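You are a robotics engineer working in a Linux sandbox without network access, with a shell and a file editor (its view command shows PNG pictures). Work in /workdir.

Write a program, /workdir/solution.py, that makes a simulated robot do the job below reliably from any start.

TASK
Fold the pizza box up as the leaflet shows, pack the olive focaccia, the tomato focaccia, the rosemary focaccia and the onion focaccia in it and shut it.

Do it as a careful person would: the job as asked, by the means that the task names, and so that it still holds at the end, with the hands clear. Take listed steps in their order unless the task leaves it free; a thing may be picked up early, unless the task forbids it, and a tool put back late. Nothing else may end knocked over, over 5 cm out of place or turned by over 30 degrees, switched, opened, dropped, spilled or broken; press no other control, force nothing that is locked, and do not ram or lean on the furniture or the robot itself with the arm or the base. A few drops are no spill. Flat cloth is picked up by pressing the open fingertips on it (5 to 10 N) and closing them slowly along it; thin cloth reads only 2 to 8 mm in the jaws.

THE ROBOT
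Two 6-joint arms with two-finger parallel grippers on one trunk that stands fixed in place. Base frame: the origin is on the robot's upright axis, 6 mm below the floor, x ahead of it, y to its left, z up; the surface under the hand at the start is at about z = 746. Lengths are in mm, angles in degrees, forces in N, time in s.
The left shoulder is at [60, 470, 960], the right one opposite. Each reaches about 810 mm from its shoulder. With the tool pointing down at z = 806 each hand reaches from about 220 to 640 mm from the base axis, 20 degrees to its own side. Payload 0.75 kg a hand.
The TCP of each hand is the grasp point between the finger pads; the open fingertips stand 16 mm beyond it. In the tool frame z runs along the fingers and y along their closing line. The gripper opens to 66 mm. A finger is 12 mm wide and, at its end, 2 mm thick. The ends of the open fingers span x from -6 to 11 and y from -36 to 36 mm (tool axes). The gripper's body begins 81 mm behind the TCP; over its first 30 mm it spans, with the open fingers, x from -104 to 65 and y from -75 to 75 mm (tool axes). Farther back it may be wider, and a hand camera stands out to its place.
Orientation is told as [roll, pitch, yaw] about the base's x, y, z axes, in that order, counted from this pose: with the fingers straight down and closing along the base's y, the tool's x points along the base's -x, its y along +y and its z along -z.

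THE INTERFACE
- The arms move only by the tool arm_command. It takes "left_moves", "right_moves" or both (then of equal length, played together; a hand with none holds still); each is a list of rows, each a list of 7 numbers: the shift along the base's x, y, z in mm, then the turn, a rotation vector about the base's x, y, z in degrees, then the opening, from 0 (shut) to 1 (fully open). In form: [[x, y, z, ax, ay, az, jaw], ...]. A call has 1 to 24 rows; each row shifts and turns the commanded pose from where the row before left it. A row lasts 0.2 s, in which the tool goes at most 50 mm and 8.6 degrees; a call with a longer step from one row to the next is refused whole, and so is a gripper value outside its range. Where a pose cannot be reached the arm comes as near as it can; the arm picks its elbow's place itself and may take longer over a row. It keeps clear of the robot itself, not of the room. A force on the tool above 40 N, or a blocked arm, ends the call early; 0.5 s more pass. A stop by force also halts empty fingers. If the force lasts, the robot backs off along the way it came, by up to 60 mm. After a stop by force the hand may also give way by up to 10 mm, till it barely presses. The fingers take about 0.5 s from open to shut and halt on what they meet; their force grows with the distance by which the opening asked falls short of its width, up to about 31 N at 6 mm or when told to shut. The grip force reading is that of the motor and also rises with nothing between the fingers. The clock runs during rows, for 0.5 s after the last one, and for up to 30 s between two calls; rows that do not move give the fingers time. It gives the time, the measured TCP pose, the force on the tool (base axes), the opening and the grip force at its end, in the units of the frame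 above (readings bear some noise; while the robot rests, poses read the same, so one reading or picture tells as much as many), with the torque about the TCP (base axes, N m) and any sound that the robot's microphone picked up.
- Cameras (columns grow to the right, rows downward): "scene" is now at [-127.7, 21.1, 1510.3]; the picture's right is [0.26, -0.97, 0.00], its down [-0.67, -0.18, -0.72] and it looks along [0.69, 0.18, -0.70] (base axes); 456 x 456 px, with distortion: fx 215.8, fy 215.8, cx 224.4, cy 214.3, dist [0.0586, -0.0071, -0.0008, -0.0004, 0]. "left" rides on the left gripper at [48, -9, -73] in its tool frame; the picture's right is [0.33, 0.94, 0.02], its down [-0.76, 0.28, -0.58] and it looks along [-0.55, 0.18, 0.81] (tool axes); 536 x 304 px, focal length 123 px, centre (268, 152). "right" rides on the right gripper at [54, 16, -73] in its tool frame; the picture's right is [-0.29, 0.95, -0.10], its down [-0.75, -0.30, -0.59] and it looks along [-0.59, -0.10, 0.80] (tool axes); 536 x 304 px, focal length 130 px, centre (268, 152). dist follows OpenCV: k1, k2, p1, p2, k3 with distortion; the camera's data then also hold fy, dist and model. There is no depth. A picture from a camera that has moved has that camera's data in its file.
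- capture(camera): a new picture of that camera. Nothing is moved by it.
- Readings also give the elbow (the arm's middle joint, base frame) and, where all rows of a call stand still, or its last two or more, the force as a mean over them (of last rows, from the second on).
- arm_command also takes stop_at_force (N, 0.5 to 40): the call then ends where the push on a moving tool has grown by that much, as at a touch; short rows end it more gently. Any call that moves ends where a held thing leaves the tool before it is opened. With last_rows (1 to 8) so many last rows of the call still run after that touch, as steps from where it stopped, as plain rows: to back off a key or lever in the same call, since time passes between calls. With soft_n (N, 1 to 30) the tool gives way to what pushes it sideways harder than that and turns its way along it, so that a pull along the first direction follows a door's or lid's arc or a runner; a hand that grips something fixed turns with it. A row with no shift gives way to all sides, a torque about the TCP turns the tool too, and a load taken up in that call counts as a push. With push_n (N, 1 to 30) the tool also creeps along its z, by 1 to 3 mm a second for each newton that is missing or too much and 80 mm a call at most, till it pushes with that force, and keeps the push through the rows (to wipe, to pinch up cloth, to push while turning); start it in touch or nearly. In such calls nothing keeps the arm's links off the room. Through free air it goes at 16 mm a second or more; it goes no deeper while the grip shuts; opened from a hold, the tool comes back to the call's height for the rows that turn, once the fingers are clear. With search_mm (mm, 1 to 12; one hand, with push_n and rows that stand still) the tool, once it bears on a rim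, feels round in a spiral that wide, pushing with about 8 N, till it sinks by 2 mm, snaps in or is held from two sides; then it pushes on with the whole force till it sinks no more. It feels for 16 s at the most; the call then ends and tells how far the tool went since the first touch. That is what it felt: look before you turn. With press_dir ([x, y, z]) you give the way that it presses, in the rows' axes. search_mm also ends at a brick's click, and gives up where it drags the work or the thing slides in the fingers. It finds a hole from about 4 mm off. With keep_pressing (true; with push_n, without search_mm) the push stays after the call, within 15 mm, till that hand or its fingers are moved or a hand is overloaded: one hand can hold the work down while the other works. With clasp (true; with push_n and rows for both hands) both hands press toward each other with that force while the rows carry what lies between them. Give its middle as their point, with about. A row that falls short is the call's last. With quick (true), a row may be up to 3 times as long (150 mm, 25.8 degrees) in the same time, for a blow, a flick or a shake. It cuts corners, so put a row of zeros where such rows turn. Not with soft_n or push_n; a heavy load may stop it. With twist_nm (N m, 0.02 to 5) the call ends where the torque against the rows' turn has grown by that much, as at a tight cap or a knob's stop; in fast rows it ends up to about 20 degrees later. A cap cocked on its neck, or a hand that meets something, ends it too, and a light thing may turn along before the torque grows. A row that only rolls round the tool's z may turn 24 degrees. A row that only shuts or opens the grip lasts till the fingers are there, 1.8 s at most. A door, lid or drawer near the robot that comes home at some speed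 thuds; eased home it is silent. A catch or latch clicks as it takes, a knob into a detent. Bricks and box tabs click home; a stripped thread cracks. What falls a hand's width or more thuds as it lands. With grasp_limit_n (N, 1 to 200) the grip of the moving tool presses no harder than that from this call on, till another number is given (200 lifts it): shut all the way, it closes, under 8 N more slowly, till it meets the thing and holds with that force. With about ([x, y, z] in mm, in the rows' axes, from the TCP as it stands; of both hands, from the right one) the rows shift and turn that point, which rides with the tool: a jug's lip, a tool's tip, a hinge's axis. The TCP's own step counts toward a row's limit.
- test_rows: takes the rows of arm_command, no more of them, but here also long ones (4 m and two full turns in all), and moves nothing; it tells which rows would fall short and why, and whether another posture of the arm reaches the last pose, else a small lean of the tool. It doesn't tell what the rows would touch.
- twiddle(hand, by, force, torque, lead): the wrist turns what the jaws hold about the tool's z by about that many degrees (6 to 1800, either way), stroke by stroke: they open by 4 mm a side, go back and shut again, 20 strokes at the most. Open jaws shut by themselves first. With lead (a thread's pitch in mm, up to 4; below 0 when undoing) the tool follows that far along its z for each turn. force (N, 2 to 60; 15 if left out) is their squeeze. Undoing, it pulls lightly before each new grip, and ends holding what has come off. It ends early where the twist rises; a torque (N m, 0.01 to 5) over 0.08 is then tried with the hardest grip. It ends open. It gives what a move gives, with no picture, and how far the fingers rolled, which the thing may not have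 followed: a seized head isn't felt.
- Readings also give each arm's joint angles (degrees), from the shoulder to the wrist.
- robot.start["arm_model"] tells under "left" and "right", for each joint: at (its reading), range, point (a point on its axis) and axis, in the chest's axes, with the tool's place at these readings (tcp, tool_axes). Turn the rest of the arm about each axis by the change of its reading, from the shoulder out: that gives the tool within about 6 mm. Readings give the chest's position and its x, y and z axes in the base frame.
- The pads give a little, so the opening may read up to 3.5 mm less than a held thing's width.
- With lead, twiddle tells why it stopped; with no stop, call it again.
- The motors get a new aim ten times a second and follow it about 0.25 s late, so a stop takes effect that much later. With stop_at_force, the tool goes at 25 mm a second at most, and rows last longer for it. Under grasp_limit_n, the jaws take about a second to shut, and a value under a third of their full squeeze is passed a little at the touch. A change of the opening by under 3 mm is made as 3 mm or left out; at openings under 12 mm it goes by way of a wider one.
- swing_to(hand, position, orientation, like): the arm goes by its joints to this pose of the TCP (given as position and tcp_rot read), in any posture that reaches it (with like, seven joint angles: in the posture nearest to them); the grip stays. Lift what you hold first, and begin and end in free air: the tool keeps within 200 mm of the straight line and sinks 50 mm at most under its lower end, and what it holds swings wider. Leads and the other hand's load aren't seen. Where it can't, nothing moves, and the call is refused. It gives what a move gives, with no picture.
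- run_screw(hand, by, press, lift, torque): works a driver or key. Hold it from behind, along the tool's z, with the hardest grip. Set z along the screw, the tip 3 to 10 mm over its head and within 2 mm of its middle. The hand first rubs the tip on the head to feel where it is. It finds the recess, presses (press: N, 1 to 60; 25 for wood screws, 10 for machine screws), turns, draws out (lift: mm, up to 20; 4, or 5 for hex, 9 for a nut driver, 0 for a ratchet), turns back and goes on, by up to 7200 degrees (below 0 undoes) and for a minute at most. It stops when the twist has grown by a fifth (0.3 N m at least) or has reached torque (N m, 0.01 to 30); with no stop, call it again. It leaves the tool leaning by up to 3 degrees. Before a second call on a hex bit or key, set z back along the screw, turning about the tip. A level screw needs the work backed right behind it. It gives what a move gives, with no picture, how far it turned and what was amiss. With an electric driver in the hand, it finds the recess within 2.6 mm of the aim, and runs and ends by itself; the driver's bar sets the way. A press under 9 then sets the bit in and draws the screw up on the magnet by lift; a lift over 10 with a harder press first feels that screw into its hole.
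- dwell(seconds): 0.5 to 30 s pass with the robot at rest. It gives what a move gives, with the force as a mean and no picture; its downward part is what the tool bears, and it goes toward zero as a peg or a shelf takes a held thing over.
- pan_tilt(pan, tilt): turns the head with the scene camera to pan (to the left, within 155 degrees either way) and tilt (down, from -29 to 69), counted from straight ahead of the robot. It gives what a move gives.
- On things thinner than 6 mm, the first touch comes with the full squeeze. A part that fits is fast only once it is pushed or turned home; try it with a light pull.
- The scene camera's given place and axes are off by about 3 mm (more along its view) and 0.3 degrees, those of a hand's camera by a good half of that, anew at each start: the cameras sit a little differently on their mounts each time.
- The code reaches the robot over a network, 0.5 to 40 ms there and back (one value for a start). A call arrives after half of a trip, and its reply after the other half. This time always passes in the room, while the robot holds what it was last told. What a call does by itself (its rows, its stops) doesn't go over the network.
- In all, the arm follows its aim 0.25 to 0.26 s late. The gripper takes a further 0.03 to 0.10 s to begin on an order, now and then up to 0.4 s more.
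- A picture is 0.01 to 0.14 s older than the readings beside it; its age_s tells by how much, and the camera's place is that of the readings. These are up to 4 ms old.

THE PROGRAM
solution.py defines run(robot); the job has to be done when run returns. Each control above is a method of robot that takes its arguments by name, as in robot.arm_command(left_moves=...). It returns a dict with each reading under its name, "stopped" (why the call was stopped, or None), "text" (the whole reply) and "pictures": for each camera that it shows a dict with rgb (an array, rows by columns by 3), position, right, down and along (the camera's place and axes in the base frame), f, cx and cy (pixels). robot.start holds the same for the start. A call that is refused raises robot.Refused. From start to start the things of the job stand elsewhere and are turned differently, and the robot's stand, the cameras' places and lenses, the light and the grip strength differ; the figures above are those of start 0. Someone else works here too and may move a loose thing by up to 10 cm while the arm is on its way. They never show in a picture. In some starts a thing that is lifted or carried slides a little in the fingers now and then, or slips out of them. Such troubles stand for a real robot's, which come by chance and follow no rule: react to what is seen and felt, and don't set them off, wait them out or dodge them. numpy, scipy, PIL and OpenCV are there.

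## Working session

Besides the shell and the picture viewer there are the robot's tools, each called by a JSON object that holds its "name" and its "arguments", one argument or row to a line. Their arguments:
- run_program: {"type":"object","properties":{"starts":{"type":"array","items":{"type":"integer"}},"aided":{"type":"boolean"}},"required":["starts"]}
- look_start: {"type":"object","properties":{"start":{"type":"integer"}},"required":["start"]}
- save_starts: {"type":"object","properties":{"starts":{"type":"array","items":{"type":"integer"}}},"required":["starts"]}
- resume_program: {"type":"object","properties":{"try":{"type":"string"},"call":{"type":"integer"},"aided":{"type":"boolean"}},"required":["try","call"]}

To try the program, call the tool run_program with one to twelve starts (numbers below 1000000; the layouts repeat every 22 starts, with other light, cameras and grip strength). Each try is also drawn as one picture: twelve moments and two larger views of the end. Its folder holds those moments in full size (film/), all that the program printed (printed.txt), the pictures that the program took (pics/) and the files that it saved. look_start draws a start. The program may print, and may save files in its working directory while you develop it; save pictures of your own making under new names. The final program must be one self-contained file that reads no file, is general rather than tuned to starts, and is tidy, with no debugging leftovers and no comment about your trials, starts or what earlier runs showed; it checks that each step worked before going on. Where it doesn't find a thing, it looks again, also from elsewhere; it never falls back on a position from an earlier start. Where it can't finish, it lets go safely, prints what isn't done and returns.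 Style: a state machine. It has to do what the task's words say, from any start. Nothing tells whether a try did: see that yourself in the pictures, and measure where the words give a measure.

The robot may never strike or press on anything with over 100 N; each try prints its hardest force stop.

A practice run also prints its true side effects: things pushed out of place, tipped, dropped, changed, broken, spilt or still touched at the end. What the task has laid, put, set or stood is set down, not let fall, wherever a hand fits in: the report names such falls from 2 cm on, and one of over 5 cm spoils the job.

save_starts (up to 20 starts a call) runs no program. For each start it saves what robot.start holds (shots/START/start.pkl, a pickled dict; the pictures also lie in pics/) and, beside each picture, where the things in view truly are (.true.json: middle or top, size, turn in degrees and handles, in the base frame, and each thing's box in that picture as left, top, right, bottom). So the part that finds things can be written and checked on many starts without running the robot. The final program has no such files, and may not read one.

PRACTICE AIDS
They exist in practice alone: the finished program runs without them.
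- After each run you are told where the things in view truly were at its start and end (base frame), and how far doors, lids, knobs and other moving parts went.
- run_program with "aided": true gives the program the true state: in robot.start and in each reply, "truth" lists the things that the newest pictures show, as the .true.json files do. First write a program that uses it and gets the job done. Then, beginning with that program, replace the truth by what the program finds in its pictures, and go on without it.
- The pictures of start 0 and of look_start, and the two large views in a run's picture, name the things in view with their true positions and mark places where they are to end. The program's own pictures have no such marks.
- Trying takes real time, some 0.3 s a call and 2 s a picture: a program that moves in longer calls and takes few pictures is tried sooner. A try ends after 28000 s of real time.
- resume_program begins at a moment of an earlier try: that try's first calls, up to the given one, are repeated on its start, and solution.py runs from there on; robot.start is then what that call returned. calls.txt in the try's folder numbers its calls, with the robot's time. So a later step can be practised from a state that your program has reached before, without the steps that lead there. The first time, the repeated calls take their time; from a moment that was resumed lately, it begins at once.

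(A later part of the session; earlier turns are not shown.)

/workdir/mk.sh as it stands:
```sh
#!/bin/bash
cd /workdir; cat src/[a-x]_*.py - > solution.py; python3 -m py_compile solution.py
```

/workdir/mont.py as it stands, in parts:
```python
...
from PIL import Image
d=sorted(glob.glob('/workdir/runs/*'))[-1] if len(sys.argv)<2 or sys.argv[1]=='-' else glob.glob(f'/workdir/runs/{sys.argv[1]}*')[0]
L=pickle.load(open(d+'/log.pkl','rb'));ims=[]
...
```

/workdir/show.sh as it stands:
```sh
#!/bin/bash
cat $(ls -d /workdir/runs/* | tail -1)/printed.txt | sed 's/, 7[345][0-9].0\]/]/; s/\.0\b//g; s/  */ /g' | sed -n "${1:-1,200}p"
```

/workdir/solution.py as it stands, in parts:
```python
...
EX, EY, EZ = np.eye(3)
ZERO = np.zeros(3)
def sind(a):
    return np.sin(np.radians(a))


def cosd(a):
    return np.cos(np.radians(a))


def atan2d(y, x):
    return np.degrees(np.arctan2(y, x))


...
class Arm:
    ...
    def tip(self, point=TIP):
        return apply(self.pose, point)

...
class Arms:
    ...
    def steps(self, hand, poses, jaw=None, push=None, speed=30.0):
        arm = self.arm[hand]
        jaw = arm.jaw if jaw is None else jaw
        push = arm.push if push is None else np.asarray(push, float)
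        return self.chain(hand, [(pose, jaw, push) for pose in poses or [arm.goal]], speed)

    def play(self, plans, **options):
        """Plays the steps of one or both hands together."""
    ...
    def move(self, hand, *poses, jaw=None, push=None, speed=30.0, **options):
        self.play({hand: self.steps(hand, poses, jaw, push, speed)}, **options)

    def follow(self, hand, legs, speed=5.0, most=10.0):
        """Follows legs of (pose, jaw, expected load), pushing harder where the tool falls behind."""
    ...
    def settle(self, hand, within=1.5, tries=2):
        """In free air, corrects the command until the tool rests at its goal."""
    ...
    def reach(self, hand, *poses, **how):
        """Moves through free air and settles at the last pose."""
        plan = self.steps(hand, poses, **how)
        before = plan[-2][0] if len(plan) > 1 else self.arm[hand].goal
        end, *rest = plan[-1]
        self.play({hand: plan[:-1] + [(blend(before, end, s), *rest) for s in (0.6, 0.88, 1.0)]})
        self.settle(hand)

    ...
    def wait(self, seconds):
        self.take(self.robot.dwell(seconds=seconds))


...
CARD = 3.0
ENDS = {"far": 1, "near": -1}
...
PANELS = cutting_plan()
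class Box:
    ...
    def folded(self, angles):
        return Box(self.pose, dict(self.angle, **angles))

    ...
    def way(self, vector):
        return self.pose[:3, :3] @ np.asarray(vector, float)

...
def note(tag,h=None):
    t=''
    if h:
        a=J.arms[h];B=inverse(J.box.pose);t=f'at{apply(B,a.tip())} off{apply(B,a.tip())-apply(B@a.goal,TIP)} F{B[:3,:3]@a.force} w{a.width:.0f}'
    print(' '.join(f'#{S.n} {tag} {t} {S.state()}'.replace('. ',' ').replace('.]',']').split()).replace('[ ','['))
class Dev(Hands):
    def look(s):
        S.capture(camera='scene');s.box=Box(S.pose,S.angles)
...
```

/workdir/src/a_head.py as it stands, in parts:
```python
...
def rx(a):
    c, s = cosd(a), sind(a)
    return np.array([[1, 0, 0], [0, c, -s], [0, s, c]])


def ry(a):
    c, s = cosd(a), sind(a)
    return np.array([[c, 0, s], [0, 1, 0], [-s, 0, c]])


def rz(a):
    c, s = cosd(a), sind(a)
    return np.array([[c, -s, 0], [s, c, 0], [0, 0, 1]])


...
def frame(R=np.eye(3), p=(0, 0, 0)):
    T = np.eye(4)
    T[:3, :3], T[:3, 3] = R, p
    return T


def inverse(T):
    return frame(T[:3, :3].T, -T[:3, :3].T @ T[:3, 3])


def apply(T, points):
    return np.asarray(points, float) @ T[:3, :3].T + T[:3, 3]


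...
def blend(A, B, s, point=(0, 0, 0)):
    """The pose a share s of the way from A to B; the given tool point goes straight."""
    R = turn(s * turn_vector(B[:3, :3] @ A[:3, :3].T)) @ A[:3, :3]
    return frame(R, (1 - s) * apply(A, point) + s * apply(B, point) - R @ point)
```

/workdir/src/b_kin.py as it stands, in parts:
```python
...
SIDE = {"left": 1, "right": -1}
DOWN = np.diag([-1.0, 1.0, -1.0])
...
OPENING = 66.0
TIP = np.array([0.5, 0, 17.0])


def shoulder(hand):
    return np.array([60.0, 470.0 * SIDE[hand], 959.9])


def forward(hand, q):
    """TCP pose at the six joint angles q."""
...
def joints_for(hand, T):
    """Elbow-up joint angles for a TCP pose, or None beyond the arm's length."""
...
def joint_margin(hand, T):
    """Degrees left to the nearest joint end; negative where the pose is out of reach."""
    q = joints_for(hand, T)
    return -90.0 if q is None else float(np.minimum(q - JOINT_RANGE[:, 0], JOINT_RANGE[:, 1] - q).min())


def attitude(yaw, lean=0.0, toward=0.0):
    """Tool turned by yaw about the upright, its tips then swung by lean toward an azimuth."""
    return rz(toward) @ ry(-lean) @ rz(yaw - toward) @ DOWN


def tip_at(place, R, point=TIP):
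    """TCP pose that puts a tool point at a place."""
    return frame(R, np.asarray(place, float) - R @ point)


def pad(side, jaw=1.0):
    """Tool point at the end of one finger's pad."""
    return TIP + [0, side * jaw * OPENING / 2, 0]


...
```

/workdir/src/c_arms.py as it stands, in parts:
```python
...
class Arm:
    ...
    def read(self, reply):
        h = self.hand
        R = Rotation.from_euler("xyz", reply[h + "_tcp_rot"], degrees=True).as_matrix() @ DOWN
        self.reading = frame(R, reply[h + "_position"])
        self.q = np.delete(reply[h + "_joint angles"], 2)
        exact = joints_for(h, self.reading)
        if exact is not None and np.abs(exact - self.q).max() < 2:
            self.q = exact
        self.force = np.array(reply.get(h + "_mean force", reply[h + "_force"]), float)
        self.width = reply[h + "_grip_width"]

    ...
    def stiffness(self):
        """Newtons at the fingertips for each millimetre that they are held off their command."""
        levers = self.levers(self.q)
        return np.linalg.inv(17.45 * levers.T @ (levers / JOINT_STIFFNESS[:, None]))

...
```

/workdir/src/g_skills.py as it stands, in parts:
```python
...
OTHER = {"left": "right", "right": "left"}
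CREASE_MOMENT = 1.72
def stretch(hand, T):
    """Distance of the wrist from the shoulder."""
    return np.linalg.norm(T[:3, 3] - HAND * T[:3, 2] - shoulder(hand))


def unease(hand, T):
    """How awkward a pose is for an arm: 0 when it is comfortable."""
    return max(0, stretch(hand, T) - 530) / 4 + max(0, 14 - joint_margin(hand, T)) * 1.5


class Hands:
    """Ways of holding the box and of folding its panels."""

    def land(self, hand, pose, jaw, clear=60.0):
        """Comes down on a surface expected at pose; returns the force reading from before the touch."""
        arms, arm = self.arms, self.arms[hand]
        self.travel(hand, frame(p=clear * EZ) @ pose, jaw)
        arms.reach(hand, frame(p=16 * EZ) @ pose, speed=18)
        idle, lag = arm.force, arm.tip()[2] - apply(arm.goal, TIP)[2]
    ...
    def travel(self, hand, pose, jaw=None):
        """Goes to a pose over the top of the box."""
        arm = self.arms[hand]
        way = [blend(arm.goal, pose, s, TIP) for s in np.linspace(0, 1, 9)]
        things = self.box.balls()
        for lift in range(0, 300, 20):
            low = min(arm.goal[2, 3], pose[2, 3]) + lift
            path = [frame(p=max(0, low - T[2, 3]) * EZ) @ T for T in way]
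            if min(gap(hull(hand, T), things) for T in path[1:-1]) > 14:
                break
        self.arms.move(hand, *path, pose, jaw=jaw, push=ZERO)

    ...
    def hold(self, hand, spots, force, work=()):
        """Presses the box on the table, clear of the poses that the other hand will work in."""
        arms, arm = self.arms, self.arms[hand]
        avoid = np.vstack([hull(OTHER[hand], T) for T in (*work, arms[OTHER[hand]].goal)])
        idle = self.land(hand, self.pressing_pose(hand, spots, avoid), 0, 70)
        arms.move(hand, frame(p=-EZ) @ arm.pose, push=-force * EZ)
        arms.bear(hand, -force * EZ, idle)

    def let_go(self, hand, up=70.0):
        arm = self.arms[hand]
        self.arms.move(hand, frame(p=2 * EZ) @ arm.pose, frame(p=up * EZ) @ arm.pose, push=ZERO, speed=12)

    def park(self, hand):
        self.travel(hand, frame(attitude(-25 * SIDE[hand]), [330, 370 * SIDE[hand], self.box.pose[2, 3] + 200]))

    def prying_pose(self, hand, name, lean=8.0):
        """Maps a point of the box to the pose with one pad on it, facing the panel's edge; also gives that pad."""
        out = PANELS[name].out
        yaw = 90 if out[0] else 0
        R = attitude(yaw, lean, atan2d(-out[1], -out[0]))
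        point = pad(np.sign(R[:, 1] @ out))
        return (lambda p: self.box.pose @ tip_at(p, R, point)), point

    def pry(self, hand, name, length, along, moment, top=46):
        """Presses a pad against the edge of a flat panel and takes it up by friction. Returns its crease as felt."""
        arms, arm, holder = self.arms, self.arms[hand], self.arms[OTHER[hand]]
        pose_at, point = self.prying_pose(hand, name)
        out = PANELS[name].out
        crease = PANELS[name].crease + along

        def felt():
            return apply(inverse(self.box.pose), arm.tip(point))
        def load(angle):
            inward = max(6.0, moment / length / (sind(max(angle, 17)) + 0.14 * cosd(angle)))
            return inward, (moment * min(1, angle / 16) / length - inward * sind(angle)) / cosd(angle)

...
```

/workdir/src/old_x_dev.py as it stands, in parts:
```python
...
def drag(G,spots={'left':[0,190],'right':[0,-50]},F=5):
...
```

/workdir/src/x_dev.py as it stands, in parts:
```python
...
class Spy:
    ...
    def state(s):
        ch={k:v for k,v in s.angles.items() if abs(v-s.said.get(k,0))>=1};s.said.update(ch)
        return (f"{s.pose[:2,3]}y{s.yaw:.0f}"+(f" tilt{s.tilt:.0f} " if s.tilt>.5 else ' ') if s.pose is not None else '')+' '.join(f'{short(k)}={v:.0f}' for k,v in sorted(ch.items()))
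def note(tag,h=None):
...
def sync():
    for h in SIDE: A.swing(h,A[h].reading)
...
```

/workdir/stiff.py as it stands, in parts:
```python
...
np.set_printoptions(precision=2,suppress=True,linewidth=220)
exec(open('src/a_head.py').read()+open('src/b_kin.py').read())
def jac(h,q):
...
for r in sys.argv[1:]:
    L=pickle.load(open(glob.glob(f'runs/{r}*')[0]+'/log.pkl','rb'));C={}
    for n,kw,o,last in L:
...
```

{"name": "resume_program", "arguments": {
  "try": "027_start20",
  "call": 56,
  "aided": true
}}

```text
start 20: the program crashed; ended at 193 s after 63 calls; force stops 1, the hardest at 46 N; side effects: focaccia box inner is still touched; focaccia box left front ear is still touched; picture: runs/031_start20/film.png
truly, at the start (base frame, mm): pizza box middle [388.0, 48.0, 737.0], turned -1.0 degrees; olive focaccia middle [294.0, -323.0, 758.0], turned -96.0 degrees; pizza box inside top [388.0, 49.0, 738.0], turned -1.0 degrees; tomato focaccia middle [346.0, -236.0, 758.0], turned -102.0 degrees; rosemary focaccia middle [368.0, -342.0, 758.0], turned 90.0 degrees; onion focaccia middle [452.0, -270.0, 758.0], turned -172.0 degrees; pizza box front wall middle [386.0, -58.0, 737.0], turned to -0.0 degrees (shut 90.0, open 0.0); pizza box wall top middle [385.0, -86.0, 737.0], turned to -0.0 degrees (shut 90.0, open 0.0); pizza box left side middle [262.0, 50.0, 737.0], turned to 0.0 degrees (shut 90.0, open 0.0); pizza box left front ear middle [260.0, -57.0, 737.0], turned to -0.0 degrees (shut 90.0, open 0.0); pizza box inner wall middle [385.0, -112.0, 737.0], turned to -0.0 degrees (shut 90.0, open 0.0); pizza box back wall middle [390.0, 153.0, 737.0], turned to -0.0 degrees (shut 90.0, open 0.0); pizza box right side middle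 [513.0, 45.0, 737.0], turned to 0.0 degrees (shut 90.0, open 0.0); pizza box right front ear middle [511.0, -62.0, 737.0], turned to -0.0 degrees (shut 90.0, open 0.0); serving board middle [365.0, -292.0, 742.0], turned -119.0 degrees; pizza box left back ear middle [264.0, 155.0, 737.0], turned to 0.0 degrees (shut 90.0, open 0.0)
truly, at the end (base frame, mm): pizza box middle [405.0, 120.0, 737.0], turned 4.0 degrees; olive focaccia middle [294.0, -323.0, 758.0], turned -96.0 degrees; pizza box inside top [404.0, 122.0, 738.0], turned 4.0 degrees; tomato focaccia middle [346.0, -236.0, 758.0], turned -102.0 degrees; rosemary focaccia middle [368.0, -342.0, 758.0], turned 90.0 degrees; onion focaccia middle [452.0, -270.0, 758.0], turned -172.0 degrees; pizza box left front ear middle [287.0, 4.0, 737.0], turned to -0.1 degrees (shut 90.0, open 0.0); pizza box inner wall middle [415.0, -40.0, 737.0], turned to 0.0 degrees (shut 90.0, open 0.0); pizza box wall top middle [414.0, -13.0, 737.0], turned to -0.0 degrees (shut 90.0, open 0.0); pizza box front wall middle [412.0, 15.0, 737.0], turned to 0.0 degrees (shut 90.0, open 0.0); pizza box left side middle [279.0, 112.0, 737.0], turned to 1.1 degrees (shut 90.0, open 0.0); pizza box right front ear middle [519.0, 20.0, 760.0], turned to -5.0 degrees (shut 90.0, open 0.0); pizza box right side middle [509.0, 127.0, 761.0], turned to 82.5 degrees (shut 90.0, open 0.0); pizza box left back ear middle [272.0, 217.0, 737.0], turned to 0.0 degrees (shut 90.0, open 0.0); serving board middle [365.0, -292.0, 742.0], turned -119.0 degrees; pizza box back wall middle [397.0, 226.0, 737.0], turned to -0.0 degrees (shut 90.0, open 0.0)
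truly, parts that move: pizza box front wall turns from 90 (shut) to 0 (open) degrees: -0 at the start, -0 to 3 on the way, 0 at the end; pizza box wall top turns from 90 (shut) to 0 (open) degrees: -0 at the start, -0 to -0 on the way, -0 at the end; pizza box left side turns from 90 (shut) to 0 (open) degrees: 0 at the start, -0.1 to 24.5 on the way, 1.1 at the end; pizza box left front ear turns from 90 (shut) to 0 (open) degrees: -0 at the start, -0.1 to 2.3 on the way, -0.1 at the end; pizza box inner wall turns from 90 (shut) to 0 (open) degrees: -0 at the start, -0 to 0.1 on the way, 0 at the end; pizza box back wall turns from 90 (shut) to 0 (open) degrees: -0 at the start, -1.3 to -0 on the way, -0 at the end; pizza box right side turns from 90 (shut) to 0 (open) degrees: 0 at the start, 0 to 82.6 on the way, 82.5 at the end; pizza box right front ear turns from 90 (shut) to 0 (open) degrees: -0 at the start, -7.1 to -0 on the way, -5 at the end
#24 pry 7 -3,1 at[-111 6 10] off[3 2 -1] F[-13 1 -3] w66 [403 116]y3 fbe=-7 ffe=-7 fs=82 ns=8
#25 pry 16 -3,2 at[-109 6 18] off[3 3 -0] F[-12 1 -3] w66 [403 116]y2 ns=16
#26 pry 25 -3,1 at[-106 6 24] off[3 2 -0] F[-10 2 -2] w66 [403 116]y2 ns=24
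#27 pry 36 -13,13 at[-87 9 36] off[18 5 4] F[1 1 -2] w66 [403 116]y2 ns=9
#28 pry 46 -19,12 at[-78 9 33] off[17 5 4] F[-2 2 2] w66 [403 116]y2
#31 CALL [403 116]y2
#49 ear at[79 -51 29] off[-1 -1 -1] F[-1 -0 -2] w0 [404 119]y3 ffe=-5 nfe=1
#52 CALL [403 117]y3
   !! 63 stops so far 1, the hardest at 46 N
   !! 63 stopped in row 1 (left hand) the force on the tool passed its limit at 46 N (the readings are from after the stop); the commanded pose is now the measured one
Traceback (most recent call last):
  File "solution.py", line 661, in run
    try: trial()
         ~~~~~^^
  File "solution.py", line 670, in trial
    J.fold_ear('left',n);J.let_go('right');J.look();note('CALL')
    ~~~~~~~~~~^^^^^^^^^^
  File "solution.py", line 602, in fold_ear
    self.arms.reach(hand, self.ear_pose(hand, name, start), speed=15)
    ~~~~~~~~~~~~~~~^^^^^^^^^^^^^^^^^^^^^^^^^^^^^^^^^^^^^^^^^^^^^^^^^^
  File "solution.py", line 350, in reach
    self.settle(hand)
    ~~~~~~~~~~~^^^^^^
  File "solution.py", line 342, in settle
    self.move(hand, arm.goal)
    ~~~~~~~~~^^^^^^^^^^^^^^^^
  File "solution.py", line 315, in move
    self.play({hand: self.steps(hand, poses, jaw, push, speed)}, **options)
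    ~~~~~~~~~^^^^^^^^^^^^^^^^^^^^^^^^^^^^^^^^^^^^^^^^^^^^^^^^^^^^^^^^^^^^^^
  File "solution.py", line 312, in play
    raise Trouble(reply["stopped"] or short[0])
<run_path>.Trouble: stopped in row 1 (left hand): the force on the tool passed its limit at 46 N (the readings are from after the stop); the commanded pose is now the measured one
```

```bash
cd /workdir; cat > lg.py <<'E'
import sys,pickle,glob,numpy as np
np.set_printoptions(precision=0,suppress=True,linewidth=220)
exec(open('src/a_head.py').read()+open('src/b_kin.py').read())
d=sorted(glob.glob('/workdir/runs/*'))[-1] if sys.argv[1]=='-' else glob.glob(f'/workdir/runs/{sys.argv[1]}*')[0]
L=pickle.load(open(d+'/log.pkl','rb'));said={}
short=lambda k:''.join(w[0] for w in k.split()) if ' ' in k else k
for i in range(int(sys.argv[2])-1,min(len(L),int(sys.argv[3]))):
    n,kw,o,last,pose,ang=L[i][:6];t=f'{i+1} {n[:3]}'
    for h in SIDE:
        if h+'_moves' in kw or kw.get('hand')==h:
            T=frame(Rotation.from_euler('xyz',last[h+'_tcp_rot'],degrees=True).as_matrix()@DOWN,last[h+'_position'])
            t+=f" {h[0].upper()}{len(kw.get(h+'_moves',[]))} {apply((inverse(pose) if pose is not None else np.eye(4))@T,TIP)}r{np.array(last[h+'_tcp_rot'])}F{np.array(last[h+'_force'])}w{last[h+'_grip_width']:.0f}"
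        else: t+=f" {h[0]}F{np.array(last[h+'_force'])}"
    ch={k:v for k,v in ang.items() if abs(v-said.get(k,0))>=1};said.update(ch)
    t+=(f' {pose[:3,3]} ' if pose is not None else '')+' '.join(f'{short(k)}={v:.0f}' for k,v in ch.items())
    print(' '.join(t.replace('. ',' ').replace('.]',']').split()).replace('[ ','['))
E
python3 lg.py - 32 52
```

```text
32 arm L24 [-66 240 179]r[-3 -2 -18]F[1 1 -1]w66 rF[0 -0 -2] [403 116 737] fs=82 fbe=-7 ffe=-7 ns=9
33 arm L2 [-64 250 184]r[-2 -2 -23]F[-0 -0 -2]w66 rF[-0 -0 -3] [403 116 737]
34 arm lF[0 -0 -1] R10 [-31 -154 65]r[-15 -17 97]F[3 3 -1]w0 [403 116 737]
35 arm lF[0 -0 -3] R5 [-32 -154 12]r[-15 -16 97]F[1 -0 1]w0 [403 116 737]
36 arm lF[0 -0 -1] R1 [-30 -151 12]r[-15 -17 97]F[-2 -2 2]w0 [403 116 737]
37 arm lF[1 -1 -2] R1 [-30 -152 12]r[-15 -17 97]F[1 3 -3]w0 [403 116 737]
38 arm lF[1 -1 -2] R5 [-30 -154 2]r[-16 -18 97]F[-4 -4 8]w0 [405 120 737]
39 arm lF[1 0 -2] R6 [-30 -154 2]r[-16 -18 96]F[4 5 7]w0 [405 120 737]
40 arm lF[-0 -1 -2] R2 [-30 -154 2]r[-16 -18 97]F[1 3 10]w0 [405 120 737]
41 arm lF[-0 -0 -2] R2 [-30 -154 2]r[-16 -18 97]F[3 4 12]w0 [405 120 737]
42 arm L20 [130 -112 78]r[-29 -13 21]F[-4 3 1]w0 rF[1 5 12] [405 119 737]
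43 arm L5 [133 -114 38]r[-30 -14 21]F[-2 2 8]w0 rF[2 3 13] [405 119 741] front=3 fs=74 ffe=-3 back=-1 nfe=2
44 arm L1 [139 -112 39]r[-30 -13 21]F[-1 1 6]w0 rF[1 4 12] [405 119 738] front=1 fs=67 ffe=-5
45 arm L1 [140 -112 38]r[-30 -14 21]F[6 -4 8]w0 rF[2 5 13] [405 119 738] fs=66
46 arm L23 [76 -53 27]r[-28 -12 21]F[2 -3 -1]w0 rF[1 3 13] [404 119 737] fs=83 back=-0 nfe=1
47 arm L1 [81 -54 33]r[-28 -13 22]F[-0 0 -2]w0 rF[1 3 13] [404 119 737]
48 arm L1 [81 -56 35]r[-28 -13 21]F[-0 -0 -2]w0 rF[2 4 13] [404 119 737]
49 dwe lF[-2 -1 -2] rF[1 3 13] [404 119 737]
50 arm L16 [73 -106 80]r[-28 -13 21]F[0 1 -2]w0 rF[1 4 13] [404 119 737]
51 arm lF[-0 -0 -2] R15 [-29 -155 72]r[-16 -18 96]F[-0 1 -2]w0 [403 117 737]
52 cap lF[-0 -0 -2] rF[-0 1 -2] [403 117 737]
```

```bash
cd /workdir; python3 - <<'E'
s=open('src/g_skills.py').read()
i=s.index("    def pry(")
s=s[:i]+'''    def pry(self, hand, name, length, along, moment, top=50):
        """Presses a pad against the edge of a flat panel and takes it up by friction, so that it stays off the table.

        Returns the crease as it was felt, and the angle reached."""
        arms, arm, holder = self.arms, self.arms[hand], self.arms[OTHER[hand]]
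        pose_at, point = self.prying_pose(hand, name)
        out, crease = PANELS[name].out, PANELS[name].crease + along
        squeeze, held = max(6.0, 3 * moment / length), holder.push

        def felt():
            return apply(inverse(self.box.pose), arm.tip(point))

        def go(place, push, speed=3):
            counter = self.box.way(-0.6 * (push @ out) * out)
            arms.play({hand: arms.steps(hand, [pose_at(place)], push=self.box.way(push), speed=speed),
                       holder.hand: arms.steps(holder.hand, [], push=held + counter)})

        self.land(hand, pose_at(crease + (length + 10) * out - CARD / 2 * EZ), 1)
        crease[2] = felt()[2]
        go(crease + (length - 2) * out - EZ, -3 * out - EZ, 2)
        crease = felt() - length * out
        go(crease + length * out - EZ, -squeeze * out)
        lead, radius, reached = 1.5, length, 0.0
        for angle in np.array([0.15, 0.4, 0.7, 1]) * top:
            ray, across = out * cosd(angle) + EZ * sind(angle), EZ * cosd(angle) - out * sind(angle)
            go(crease + radius * ray + lead * across, moment / length * min(1, angle / 16) * across - squeeze * ray, length / 16)
            off = felt() - crease
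            note(f'pry {angle:.0f} {off@ray-length:.0f},{off@across:.0f}',hand)
            if np.hypot(off @ out, off[2]) < length - 14 or -self.box.way(ray) @ arm.force > -0.3 * squeeze:
                break
            reached = atan2d(off[2], off @ out)
            lead, radius = np.clip(lead - 0.6 * off @ across, -3, 8), min(radius, off @ ray + 3)
        go(crease + (length + 12) * out + (off[2] + 8) * EZ, ZERO, 7)
        return crease + CARD / 2 * EZ, reached

    def side_stroke(self, name, crease, angle):
        """Pose, jaw and load of the pad that pushes a side over."""
        pose_at, _ = self.prying_pose("left", name)
        out = PANELS[name].out
        ray, across = out * cosd(angle) + EZ * sind(angle), EZ * cosd(angle) - out * sind(angle)
        if angle < 82:
            height = np.clip(48.3 * sind(angle) - 14, 2, 34)
            place = 48.3 * ray - (48.3 * sind(angle) - height) * (EZ + 0.14 * out)
            load = 6 * across - np.clip((65 - angle) / 6, 0, 6) * ray
        else:
            place, load = 35 * ray, 7.5 * across
        return pose_at(crease + place - CARD / 2 * across + 25 * EY), 1.0, self.box.way(load)

    def fold_side(self, end, over=141):
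        name, s = end + " side", ENDS[end]
        work = [self.side_stroke(name, PANELS[name].crease, a)[0] for a in (46, 90, over)]
        self.hold("right", [(-45 * s, -30), (-25 * s, -45), (0, -60)], 27, work)
        crease, reached = self.pry("left", name, 48.3, 5 * EY, 156 * CREASE_MOMENT)
        note(f'reached {reached:.0f}','right')
        if reached > 28:
            angles = [0.6 * reached - 8, 50, 70, 90, 110, 128, over, over]
            self.arms.move("left", frame(p=self.box.way(12 * s * EX)) @ self.side_stroke(name, crease, angles[0])[0], speed=8)
            for _ in self.arms.follow("left", [[self.side_stroke(name, crease, t) for t in (a, (a + b) / 2, b)]
                                               for a, b in zip(angles, angles[1:])]):
                note(_,'left')
            self.arms.wait(3)
            back = [self.side_stroke(name, crease, t)[0] for t in (over, 120, 100, 82, 66)]
            self.arms.move("left", *back, frame(p=45 * EZ) @ back[-1], push=ZERO, speed=7)
        self.let_go("right")

    def ear_pose(self, hand, name, angle, off=0.0, up=0.0):
        """The shut fingers against the outer face of an ear."""
        panel, s = PANELS[name], ENDS[name.split()[0]]
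        middle = apply(self.box.pose, panel.crease - 20 * s * EX + 20 * panel.out + 22 * EZ)
        out = atan2d(*(middle - shoulder(hand))[1::-1])
        lean = next((a for a in range(0, 30, 5) if stretch(hand, tip_at(middle, attitude(out, a, out))) < 520), 30)
        R = attitude(out + 60 * SIDE[hand], lean, out)
        T = self.box.folded({name: angle}).place(name)
        flank = FINGERS @ R.T
        proud = (flank[flank[:, 2] < 26] @ T[:3, 2]).max()
        return tip_at(apply(T, panel.crease + 34 * panel.out - 2 * s * EX - (CARD / 2 + proud + off) * EZ) + up * EZ, R)

    def fold_ear(self, hand, name, over=155):
        start = self.box.angle[name]
        self.travel(hand, self.ear_pose(hand, name, start, 18, 45), 0)
        self.arms.reach(hand, self.ear_pose(hand, name, start, 18), speed=15)
        self.arms.move(hand, *[self.ear_pose(hand, name, a) for a in np.linspace(start, over, 12)], speed=7)
        self.arms.settle(hand)
        self.arms.wait(3)
        self.look();note('ear',hand)
        self.arms.move(hand, *[self.ear_pose(hand, name, a) for a in np.linspace(over, 75, 6)],
                       self.ear_pose(hand, name, 75, 0, 45), speed=10)


'''
open('src/g_skills.py','w').write(s)
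s=open('src/b_kin.py').read()
s=s.replace('''TIP = np.array([0.5, 0, 17.0])
''','''TIP = np.array([0.5, 0, 17.0])
FINGERS = np.array([(a * (5.5 + 0.37 * d), b * (2 + 0.36 * d), -d) for d in range(0, 61, 2) for a in (1, -1) for b in (1, -1)])
''')
open('src/b_kin.py','w').write(s)
E
sed -n '/^def trial/,$p' solution.py > /tmp/t.py; ./mk.sh < /tmp/t.py
```

```text
(no output)
```

{"name": "resume_program", "arguments": {
  "try": "027_start20",
  "call": 56,
  "aided": true
}}

```text
start 20: the program crashed; ended at 202 s after 65 calls; force stops 0; side effects: none; picture: runs/032_start20/film.png
truly, at the start (base frame, mm): pizza box middle [388.0, 48.0, 737.0], turned -1.0 degrees; olive focaccia middle [294.0, -323.0, 758.0], turned -96.0 degrees; pizza box inside top [388.0, 49.0, 738.0], turned -1.0 degrees; tomato focaccia middle [346.0, -236.0, 758.0], turned -102.0 degrees; rosemary focaccia middle [368.0, -342.0, 758.0], turned 90.0 degrees; onion focaccia middle [452.0, -270.0, 758.0], turned -172.0 degrees; pizza box front wall middle [386.0, -58.0, 737.0], turned to -0.0 degrees (shut 90.0, open 0.0); pizza box wall top middle [385.0, -86.0, 737.0], turned to -0.0 degrees (shut 90.0, open 0.0); pizza box left side middle [262.0, 50.0, 737.0], turned to 0.0 degrees (shut 90.0, open 0.0); pizza box left front ear middle [260.0, -57.0, 737.0], turned to -0.0 degrees (shut 90.0, open 0.0); pizza box inner wall middle [385.0, -112.0, 737.0], turned to -0.0 degrees (shut 90.0, open 0.0); pizza box back wall middle [390.0, 153.0, 737.0], turned to -0.0 degrees (shut 90.0, open 0.0); pizza box right side middle [513.0, 45.0, 737.0], turned to 0.0 degrees (shut 90.0, open 0.0); pizza box right front ear middle [511.0, -62.0, 737.0], turned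 to -0.0 degrees (shut 90.0, open 0.0); serving board middle [365.0, -292.0, 742.0], turned -119.0 degrees; pizza box left back ear middle [264.0, 155.0, 737.0], turned to 0.0 degrees (shut 90.0, open 0.0)
truly, at the end (base frame, mm): pizza box middle [409.0, 117.0, 737.0], turned 0.0 degrees; olive focaccia middle [294.0, -323.0, 758.0], turned -96.0 degrees; pizza box inside top [409.0, 119.0, 739.0], turned 0.0 degrees; tomato focaccia middle [346.0, -236.0, 758.0], turned -102.0 degrees; rosemary focaccia middle [368.0, -342.0, 758.0], turned 90.0 degrees; onion focaccia middle [452.0, -270.0, 758.0], turned -172.0 degrees; pizza box inner wall middle [409.0, -43.0, 737.0], turned to 0.4 degrees (shut 90.0, open 0.0); pizza box wall top middle [409.0, -16.0, 737.0], turned to 0.5 degrees (shut 90.0, open 0.0); pizza box front wall middle [409.0, 11.0, 737.0], turned to -1.1 degrees (shut 90.0, open 0.0); pizza box left front ear middle [300.0, 10.0, 760.0], turned to 0.0 degrees (shut 90.0, open 0.0); pizza box right front ear middle [513.0, 10.0, 762.0], turned to 1.4 degrees (shut 90.0, open 0.0); pizza box left side middle [300.0, 117.0, 760.0], turned to 71.5 degrees (shut 90.0, open 0.0); pizza box left lid wing middle [294.0, 327.0, 737.0], turned to 0.0 degrees (shut 90.0, open 0.0); pizza box right side middle [514.0, 117.0, 761.0], turned to 82.6 degrees (shut 90.0, open 0.0); pizza box lid middle [409.0, 323.0, 737.0], turned to 0.0 degrees (shut 90.0, open 0.0); pizza box lid flap middle [409.0, 420.0, 737.0], turned to 0.0 degrees (shut 90.0, open 0.0)
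truly, parts that move: pizza box front wall turns from 90 (shut) to 0 (open) degrees: -0 at the start, -1.7 to 0.1 on the way, -1.1 at the end; pizza box wall top turns from 90 (shut) to 0 (open) degrees: -0 at the start, -0.1 to 0.6 on the way, 0.5 at the end; pizza box left side turns from 90 (shut) to 0 (open) degrees: 0 at the start, 0 to 125.2 on the way, 71.5 at the end; pizza box left front ear turns from 90 (shut) to 0 (open) degrees: -0 at the start, -0 to -0 on the way, 0 at the end; pizza box inner wall turns from 90 (shut) to 0 (open) degrees: -0 at the start, -0 to 0.7 on the way, 0.4 at the end; pizza box back wall turns from 90 (shut) to 0 (open) degrees: -0 at the start, -0 to 0.4 on the way, 0.3 at the end; pizza box right side turns from 90 (shut) to 0 (open) degrees: 0 at the start, 0 to 98.8 on the way, 82.6 at the end; pizza box right front ear turns from 90 (shut) to 0 (open) degrees: -0 at the start, -7.1 to 1.4 on the way, 1.4 at the end
] F[-19 3 -2] w66 [410 116]y-0 ns=14
#26 pry 35 -9,-1 at[-98 10 24] off[1 6 -4] F[-18 4 1] w66 [411 115]y-1 ns=25
#27 pry 50 -8,-2 at[-93 10 32] off[-2 6 -5] F[-16 4 5] w66 [411 115]y-1 ns=37
#28 reached 47 at[7 -57 8] off[3 -1 1] F[0 2 25] w0 [411 115]y-1 ns=14
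#30 [-1 0 1] at[-92 30 27] off[4 1 0] F[-5 -0 -4] w66 [411 115]y-1 ns=40
#31 [-1 -0 -1] at[-81 29 37] off[0 -0 1] F[-6 2 -1] w66 [411 115]y-1 ns=57
#32 [-3 1 0] at[-61 30 40] off[6 0 1] F[-7 1 3] w66 [411 115]y-1 ns=82
#33 [-3 1 1] at[-56 30 36] off[-1 1 -2] F[-7 1 2] w66 [411 115]y-1 ns=91
#34 [-3 1 2] at[-46 30 32] off[-0 1 -1] F[-6 2 5] w66 [411 115]y-1 ns=110
#35 [-2 0 2] at[-41 30 27] off[-1 0 -1] F[-4 2 7] w66 [411 115]y-1 ns=123
#36 [-3 1 3] at[-40 30 26] off[-0 0 -1] F[-5 2 5] w66 [411 115]y-1 ns=125
#40 CALL [411 114]y-1 ns=72
#60 ear at[82 -59 26] off[2 -1 1] F[1 -1 0] w0 [410 118]y0 ffe=1 front=-2
#63 CALL [409 117]y0
   !! 65 right hand out of reach, approached as far as the arm can row 15 (row 15: joint 6 at its end (1 is at the shoulder); short by 3.0 mm and 3.0 degrees)
Traceback (most recent call last):
  File "solution.py", line 663, in run
    try: trial()
         ~~~~~^^
  File "solution.py", line 671, in trial
    J.hold('right',[(-30*ENDS[end],-150),(0,-170)],16,[J.ear_pose('left',n,a) for a in(-22,60,155)])
    ~~~~~~^^^^^^^^^^^^^^^^^^^^^^^^^^^^^^^^^^^^^^^^^^^^^^^^^^^^^^^^^^^^^^^^^^^^^^^^^^^^^^^^^^^^^^^^^^
  File "solution.py", line 505, in hold
    idle = self.land(hand, self.pressing_pose(hand, spots, avoid), 0, 70)
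  File "solution.py", line 463, in land
    self.travel(hand, frame(p=clear * EZ) @ pose, jaw)
    ~~~~~~~~~~~^^^^^^^^^^^^^^^^^^^^^^^^^^^^^^^^^^^^^^^
  File "solution.py", line 482, in travel
    self.arms.move(hand, *path, pose, jaw=jaw, push=ZERO)
    ~~~~~~~~~~~~~~^^^^^^^^^^^^^^^^^^^^^^^^^^^^^^^^^^^^^^^
  File "solution.py", line 316, in move
    self.play({hand: self.steps(hand, poses, jaw, push, speed)}, **options)
    ~~~~~~~~~^^^^^^^^^^^^^^^^^^^^^^^^^^^^^^^^^^^^^^^^^^^^^^^^^^^^^^^^^^^^^^
  File "solution.py", line 313, in play
    raise Trouble(reply["stopped"] or short[0])
<run_path>.Trouble: right hand out of reach, approached as far as the arm can: row 15 (row 15: joint 6 at its end (1 is at the shoulder); short by 3.0 mm and 3.0 degrees)
```

```bash
cd /workdir; python3 lg.py - 17 28; python3 lg.py - 51 62
```

```text
17 arm L5 [-135 2 20]r[-6 1 95]F[0 1 1]w66 rF[-1 -2 30] [401 116 737] fs=82 fbe=-7 ffe=-7
18 arm L1 [-133 -4 23]r[-7 2 96]F[-1 2 -0]w66 rF[0 -1 29] [401 116 737]
19 arm L1 [-133 -1 21]r[-6 2 95]F[1 -2 -1]w66 rF[-2 -1 30] [401 116 737]
20 arm L5 [-133 -1 4]r[-7 2 95]F[0 0 4]w66 rF[-1 -0 30] [401 116 737]
21 arm L2 [-133 -1 4]r[-7 2 95]F[-4 4 16]w66 rF[-1 -1 29] [401 116 737]
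22 arm L7 [-119 -2 5]r[-7 2 96]F[-6 2 1]w66 R7 [-1 -62 4]r[23 -25 48]F[1 -2 28]w0 [401 116 737]
23 arm L5 [-119 -1 6]r[-6 2 96]F[-16 3 -1]w66 R5 [-2 -62 4]r[23 -26 48]F[11 -1 25]w0 [404 116 737]
24 arm L3 [-118 -3 12]r[-7 2 96]F[-15 1 -3]w66 R3 [-3 -62 4]r[23 -26 48]F[11 -0 24]w0 [409 116 737] ns=6
25 arm L4 [-118 -4 17]r[-6 1 96]F[-19 2 -2]w66 R4 [-4 -62 4]r[23 -26 48]F[13 -0 24]w0 [410 116 737] ns=14
26 arm L4 [-114 -4 27]r[-6 1 95]F[-18 3 1]w66 R4 [-4 -63 4]r[23 -26 48]F[11 -1 24]w0 [411 115 737] ns=25
27 arm L4 [-109 -4 35]r[-6 1 96]F[-16 4 5]w66 R4 [-4 -63 4]r[23 -26 48]F[10 -1 24]w0 [411 115 737] ns=37
28 arm L6 [-142 -11 43]r[-6 2 96]F[2 -2 -2]w66 R6 [-4 -62 4]r[23 -26 48]F[0 2 25]w0 [411 115 737] ns=14
51 arm L20 [165 -111 68]r[-29 -13 20]F[-6 4 0]w0 rF[-0 2 13] [412 117 737] fs=82 fbe=-7 ffe=-7 ns=72
52 arm L5 [169 -114 24]r[-30 -13 20]F[0 0 0]w0 rF[0 2 13] [412 117 737]
53 arm L1 [164 -111 15]r[-29 -12 20]F[4 -3 -1]w0 rF[0 1 14] [412 117 737]
54 arm L1 [167 -111 20]r[-29 -13 21]F[-1 1 -1]w0 rF[-1 2 13] [412 117 737]
55 arm L24 [69 -95 36]r[-29 -13 22]F[2 -1 -0]w0 rF[-1 2 11] [410 118 737] front=-2 fs=99 ffe=1
56 arm L8 [81 -57 29]r[-28 -13 21]F[0 0 0]w0 rF[-0 2 10] [410 118 737] fs=83
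57 arm L1 [84 -59 32]r[-29 -13 21]F[-2 1 -1]w0 rF[-0 2 11] [410 118 737]
58 arm L1 [85 -59 33]r[-29 -13 21]F[-0 -1 1]w0 rF[-1 2 11] [410 118 737]
59 dwe lF[0 0 1] rF[1 2 11] [410 118 737]
60 cap lF[0 0 1] rF[1 2 11] [410 118 737]
61 arm L16 [82 -123 74]r[-28 -12 21]F[0 0 -1]w0 rF[0 2 11] [410 118 737]
62 arm lF[-0 1 -2] R15 [-26 -154 71]r[-30 17 134]F[0 -0 -2]w0 [409 117 737]
```

```bash
cd /workdir; python3 - <<'E'
s=open('src/g_skills.py').read()
s=s.replace('''        way = [blend(arm.goal, pose, s, TIP) for s in np.linspace(0, 1, 9)]
''','''        way = [forward(hand, q) for q in np.linspace(joints_for(hand, arm.goal), joints_for(hand, pose), 9)]
''')
s=s.replace('''        crease = felt() - length * out
''','''        crease[:2] = (felt() - length * out)[:2]
        anchor = holder.tip()
''').replace("-0.6 * (push @ out)","-0.7 * (push @ out)")
s=s.replace('''        return crease + CARD / 2 * EZ, reached''','''        return crease + CARD / 2 * EZ + (holder.tip() - anchor) @ self.box.way(out) * out, reached''')
s=s.replace("over=141","over=135")
s=s.replace('''        proud = (flank[flank[:, 2] < 26] @ T[:3, 2]).max()
        return tip_at(apply(T, panel.crease + 34 * panel.out - 2 * s * EX - (CARD / 2 + proud + off) * EZ) + up * EZ, R)
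''','''        flank = flank[flank[:, 2] < 24] @ T[:3, :3]
        weight = np.exp(flank[:, 2] / 2)
        radius = np.clip(42 - np.average(flank @ panel.out, weights=weight), 30, 56)
        place = panel.crease + radius * panel.out - 4 * s * EX - (CARD / 2 + flank[:, 2].max() + off) * EZ
        return tip_at(apply(T, place) + up * EZ, R)
''')
s=s.rstrip()+'''

    def roll_stroke(self, front, fold, x=-15.0, lean=12.0):
        """Pose, jaw and load that roll the inner wall: one finger leads it round, the other backs the front wall."""
        box = self.box.folded({"front": front, "top": min(fold, 90), "inner": max(fold - 90, 0)})
        T = inverse(box.pose) @ box.place("inner")
        place = apply(T, [x, -136.4 - np.interp(fold, [0, 90], [26, 31]), -CARD / 2 - np.interp(fold, [60, 110], [2, 0])])
        jaw = np.interp(fold, [108, 135], [1, np.clip((place[1] + 82) / OPENING, 0, 1)])
        R = ry(-lean) @ rx(np.interp(fold, [30, 90], [18, 0])) @ DOWN
        force = np.interp(front + fold, [80, 110, 180, 200], [4, 9, 10, 11])
        return box.pose @ tip_at(place, R, pad(1, jaw)), jaw, box.way(force * T[:3, 2] * [1, fold < 115, 1])


'''
open('src/g_skills.py','w').write(s)
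E
./mk.sh <<'E'
def trial():
    sync();J.park('right');J.look()
    work=[J.ear_pose('right',e+' front ear',a) for a in(0,60,155) for e in ENDS]+[J.roll_stroke(90,f)[0] for f in(0,90,180)]
    J.hold('left',[(0,35),(-30,40),(0,50)],22,work);note('hold','left')
    for end in ENDS:
        J.fold_ear('right',end+' front ear');J.look();note('CALL')
    c,r=J.pry('right','front',100.2,-15*EX,203*CREASE_MOMENT,65);J.look();note(f'CALL {c} {r}')
E
```

```text
(no output)
```

{"name": "resume_program", "arguments": {
  "try": "032_start20",
  "call": 96,
  "aided": true
}}

```text
start 20: the program crashed; ended at 175 s after 16 calls; force stops 0; side effects: focaccia box is still touched; picture: runs/033_start20/film.png
truly, at the start (base frame, mm): pizza box middle [388.0, 48.0, 737.0], turned -1.0 degrees; olive focaccia middle [294.0, -323.0, 758.0], turned -96.0 degrees; pizza box inside top [388.0, 49.0, 738.0], turned -1.0 degrees; tomato focaccia middle [346.0, -236.0, 758.0], turned -102.0 degrees; rosemary focaccia middle [368.0, -342.0, 758.0], turned 90.0 degrees; onion focaccia middle [452.0, -270.0, 758.0], turned -172.0 degrees; pizza box front wall middle [386.0, -58.0, 737.0], turned to -0.0 degrees (shut 90.0, open 0.0); pizza box wall top middle [385.0, -86.0, 737.0], turned to -0.0 degrees (shut 90.0, open 0.0); pizza box left side middle [262.0, 50.0, 737.0], turned to 0.0 degrees (shut 90.0, open 0.0); pizza box left front ear middle [260.0, -57.0, 737.0], turned to -0.0 degrees (shut 90.0, open 0.0); pizza box inner wall middle [385.0, -112.0, 737.0], turned to -0.0 degrees (shut 90.0, open 0.0); pizza box back wall middle [390.0, 153.0, 737.0], turned to -0.0 degrees (shut 90.0, open 0.0); pizza box right side middle [513.0, 45.0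, 737.0], turned to 0.0 degrees (shut 90.0, open 0.0); pizza box right front ear middle [511.0, -62.0, 737.0], turned to -0.0 degrees (shut 90.0, open 0.0); serving board middle [365.0, -292.0, 742.0], turned -119.0 degrees; pizza box left back ear middle [264.0, 155.0, 737.0], turned to 0.0 degrees (shut 90.0, open 0.0)
truly, at the end (base frame, mm): pizza box middle [412.0, 112.0, 737.0], turned -1.0 degrees; olive focaccia middle [294.0, -323.0, 758.0], turned -96.0 degrees; pizza box inside top [412.0, 114.0, 738.0], turned -1.0 degrees; tomato focaccia middle [346.0, -236.0, 758.0], turned -102.0 degrees; rosemary focaccia middle [368.0, -342.0, 758.0], turned 90.0 degrees; onion focaccia middle [452.0, -270.0, 758.0], turned -172.0 degrees; pizza box right front ear middle [519.0, 4.0, 760.0], turned to -7.1 degrees (shut 90.0, open 0.0); pizza box back wall middle [413.0, 218.0, 737.0], turned to 0.0 degrees (shut 90.0, open 0.0); pizza box left side middle [303.0, 114.0, 760.0], turned to 71.5 degrees (shut 90.0, open 0.0); pizza box right side middle [517.0, 111.0, 761.0], turned to 82.3 degrees (shut 90.0, open 0.0); pizza box left back ear middle [304.0, 219.0, 760.0], turned to 0.0 degrees (shut 90.0, open 0.0); pizza box right back ear middle [521.0, 216.0, 760.0], turned to -7.1 degrees (shut 90.0, open 0.0); pizza box front wall middle [410.0, 7.0, 737.0], turned to 0.0 degrees (shut 90.0, open 0.0); pizza box wall top middle [410.0, -21.0, 737.0], turned to -0.0 degrees (shut 90.0, open 0.0); pizza box lid middle [415.0, 319.0, 737.0], turned to -0.0 degrees (shut 90.0, open 0.0); pizza box inner wall middle [410.0, -48.0, 737.0], turned to -0.0 degrees (shut 90.0, open 0.0)
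truly, parts that move: pizza box front wall turns from 90 (shut) to 0 (open) degrees: -0 at the start, -0 to 0.1 on the way, 0 at the end; pizza box wall top turns from 90 (shut) to 0 (open) degrees: -0 at the start, -0 to -0 on the way, -0 at the end; pizza box left side turns from 90 (shut) to 0 (open) degrees: 0 at the start, 0 to 125.2 on the way, 71.5 at the end; pizza box left front ear turns from 90 (shut) to 0 (open) degrees: -0 at the start, -0 to -0 on the way, 0 at the end; pizza box inner wall turns from 90 (shut) to 0 (open) degrees: -0 at the start, -0 to -0 on the way, -0 at the end; pizza box back wall turns from 90 (shut) to 0 (open) degrees: -0 at the start, -0 to -0 on the way, 0 at the end; pizza box right side turns from 90 (shut) to 0 (open) degrees: 0 at the start, 0 to 82.5 on the way, 82.3 at the end; pizza box right front ear turns from 90 (shut) to 0 (open) degrees: -0 at the start, -7.1 to -0 on the way, -7.1 at the end
#14 hold at[-1 32 -0] off[-2 2 1] F[5 -3 18] w0 [412 112]y-1 fbe=-7 ffe=-7 fs=82 ns=72
   !! 16 right hand out of reach, approached as far as the arm can row 3 (row 3: joint 2 at its end (1 is at the shoulder); short by 7.0 mm and 1.0 degrees)
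Traceback (most recent call last):
  File "solution.py", line 677, in run
    try: trial()
         ~~~~~^^
  File "solution.py", line 684, in trial
    J.fold_ear('right',end+' front ear');J.look();note('CALL')
    ~~~~~~~~~~^^^^^^^^^^^^^^^^^^^^^^^^^^
  File "solution.py", line 608, in fold_ear
    self.arms.reach(hand, self.ear_pose(hand, name, start, 18), speed=15)
    ~~~~~~~~~~~~~~~^^^^^^^^^^^^^^^^^^^^^^^^^^^^^^^^^^^^^^^^^^^^^^^^^^^^^^
  File "solution.py", line 350, in reach
    self.play({hand: plan[:-1] + [(blend(before, end, s), *rest) for s in (0.6, 0.88, 1.0)]})
    ~~~~~~~~~^^^^^^^^^^^^^^^^^^^^^^^^^^^^^^^^^^^^^^^^^^^^^^^^^^^^^^^^^^^^^^^^^^^^^^^^^^^^^^^^
  File "solution.py", line 313, in play
    raise Trouble(reply["stopped"] or short[0])
<run_path>.Trouble: right hand out of reach, approached as far as the arm can: row 3 (row 3: joint 2 at its end (1 is at the shoulder); short by 7.0 mm and 1.0 degrees)
```

```bash
cd /workdir; python3 - <<'E'
s=open('src/g_skills.py').read()
s=s.replace('''    def prying_pose(''','''    def drag(self, target, spots):
        """Slides the box over the table with a fingertip of each hand on it."""
        arms, start = self.arms, self.box.pose
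        for hand, spot in spots.items():
            places = [apply(T, [*spot, CARD / 2]) for T in (start, target)]
            R = easy_attitude(hand, max(places, key=lambda p: np.linalg.norm(p - shoulder(hand))))
            self.land(hand, tip_at(places[0], R), 0, 70)
            arms.move(hand, frame(p=-EZ) @ arms[hand].pose, push=-6 * EZ)
        far = max(np.linalg.norm(apply(target, [*spot, 0]) - apply(start, [*spot, 0])) for spot in spots.values())
        plans = {}
        for hand in spots:
            goal = arms[hand].goal
            spot = apply(inverse(start) @ goal, TIP)
            plans[hand] = [(tip_at(apply(blend(start, target, s), spot), goal[:3, :3]), 0.0, arms[hand].push)
                           for s in np.linspace(0, 1, int(far / 9) + 4)]
        arms.play(plans)
        for _ in range(2):
            short = {h: (apply(arms[h].goal, TIP) - arms[h].tip()) * [1, 1, 0] for h in spots}
            if max(np.linalg.norm(v) for v in short.values()) > 4:
                arms.play({h: arms.steps(h, [], push=arms[h].push + arms[h].stiffness() @ v) for h, v in short.items()})
        arms.play({h: arms.steps(h, [frame(p=up * EZ) @ arms[h].pose for up in (2, 70)], push=ZERO, speed=12) for h in spots})

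    def prying_pose(''')
s=s.replace('''class Hands:''','''def easy_attitude(hand, place, yaw=0.0):
    """The tool as upright as the arm's length allows at a place."""
    out = atan2d(*(place - shoulder(hand))[1::-1])
    lean = next((a for a in range(0, 36, 4) if stretch(hand, tip_at(place, attitude(out, a, out))) < 535), 36)
    return attitude(out + yaw, lean, out)


class Hands:''')
s=s.replace('''        middle = apply(self.box.pose, panel.crease - 20 * s * EX + 20 * panel.out + 22 * EZ)
        out = atan2d(*(middle - shoulder(hand))[1::-1])
        lean = next((a for a in range(0, 30, 5) if stretch(hand, tip_at(middle, attitude(out, a, out))) < 520), 30)
        R = attitude(out + 60 * SIDE[hand], lean, out)
''','''        rim = apply(self.box.pose, panel.crease + 20 * EZ + np.outer([10, -70, -50], s * EX) + np.outer([45, 0, -35], panel.out))
        R = easy_attitude(hand, max(rim, key=lambda p: np.linalg.norm(p - shoulder(hand))), 60 * SIDE[hand])
''')
s=s.replace("max(0, 14 - joint_margin(hand, T)) * 1.5","max(0, 12 - joint_margin(hand, T)) * 1.5")
open('src/g_skills.py','w').write(s)
E
./mk.sh <<'E'
def trial():
    sync();J.drag(frame(rz(0),[375,85,J.box.pose[2,3]]),{'left':(0,170),'right':(0,-110)});J.look();note('CALL')
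    work=[J.ear_pose('right',e+' front ear',a) for a in(0,60,155) for e in ENDS]+[J.roll_stroke(90,f)[0] for f in(0,90,180)]
    J.hold('left',[(0,35),(-30,40),(0,50)],22,work);note('hold','left')
    for end in ENDS:
        J.fold_ear('right',end+' front ear');J.look();note('CALL')
    c,r=J.pry('right','front',100.2,-15*EX,203*CREASE_MOMENT,65);J.look();note(f'CALL {c} {r}')
E
```

```text
(no output)
```

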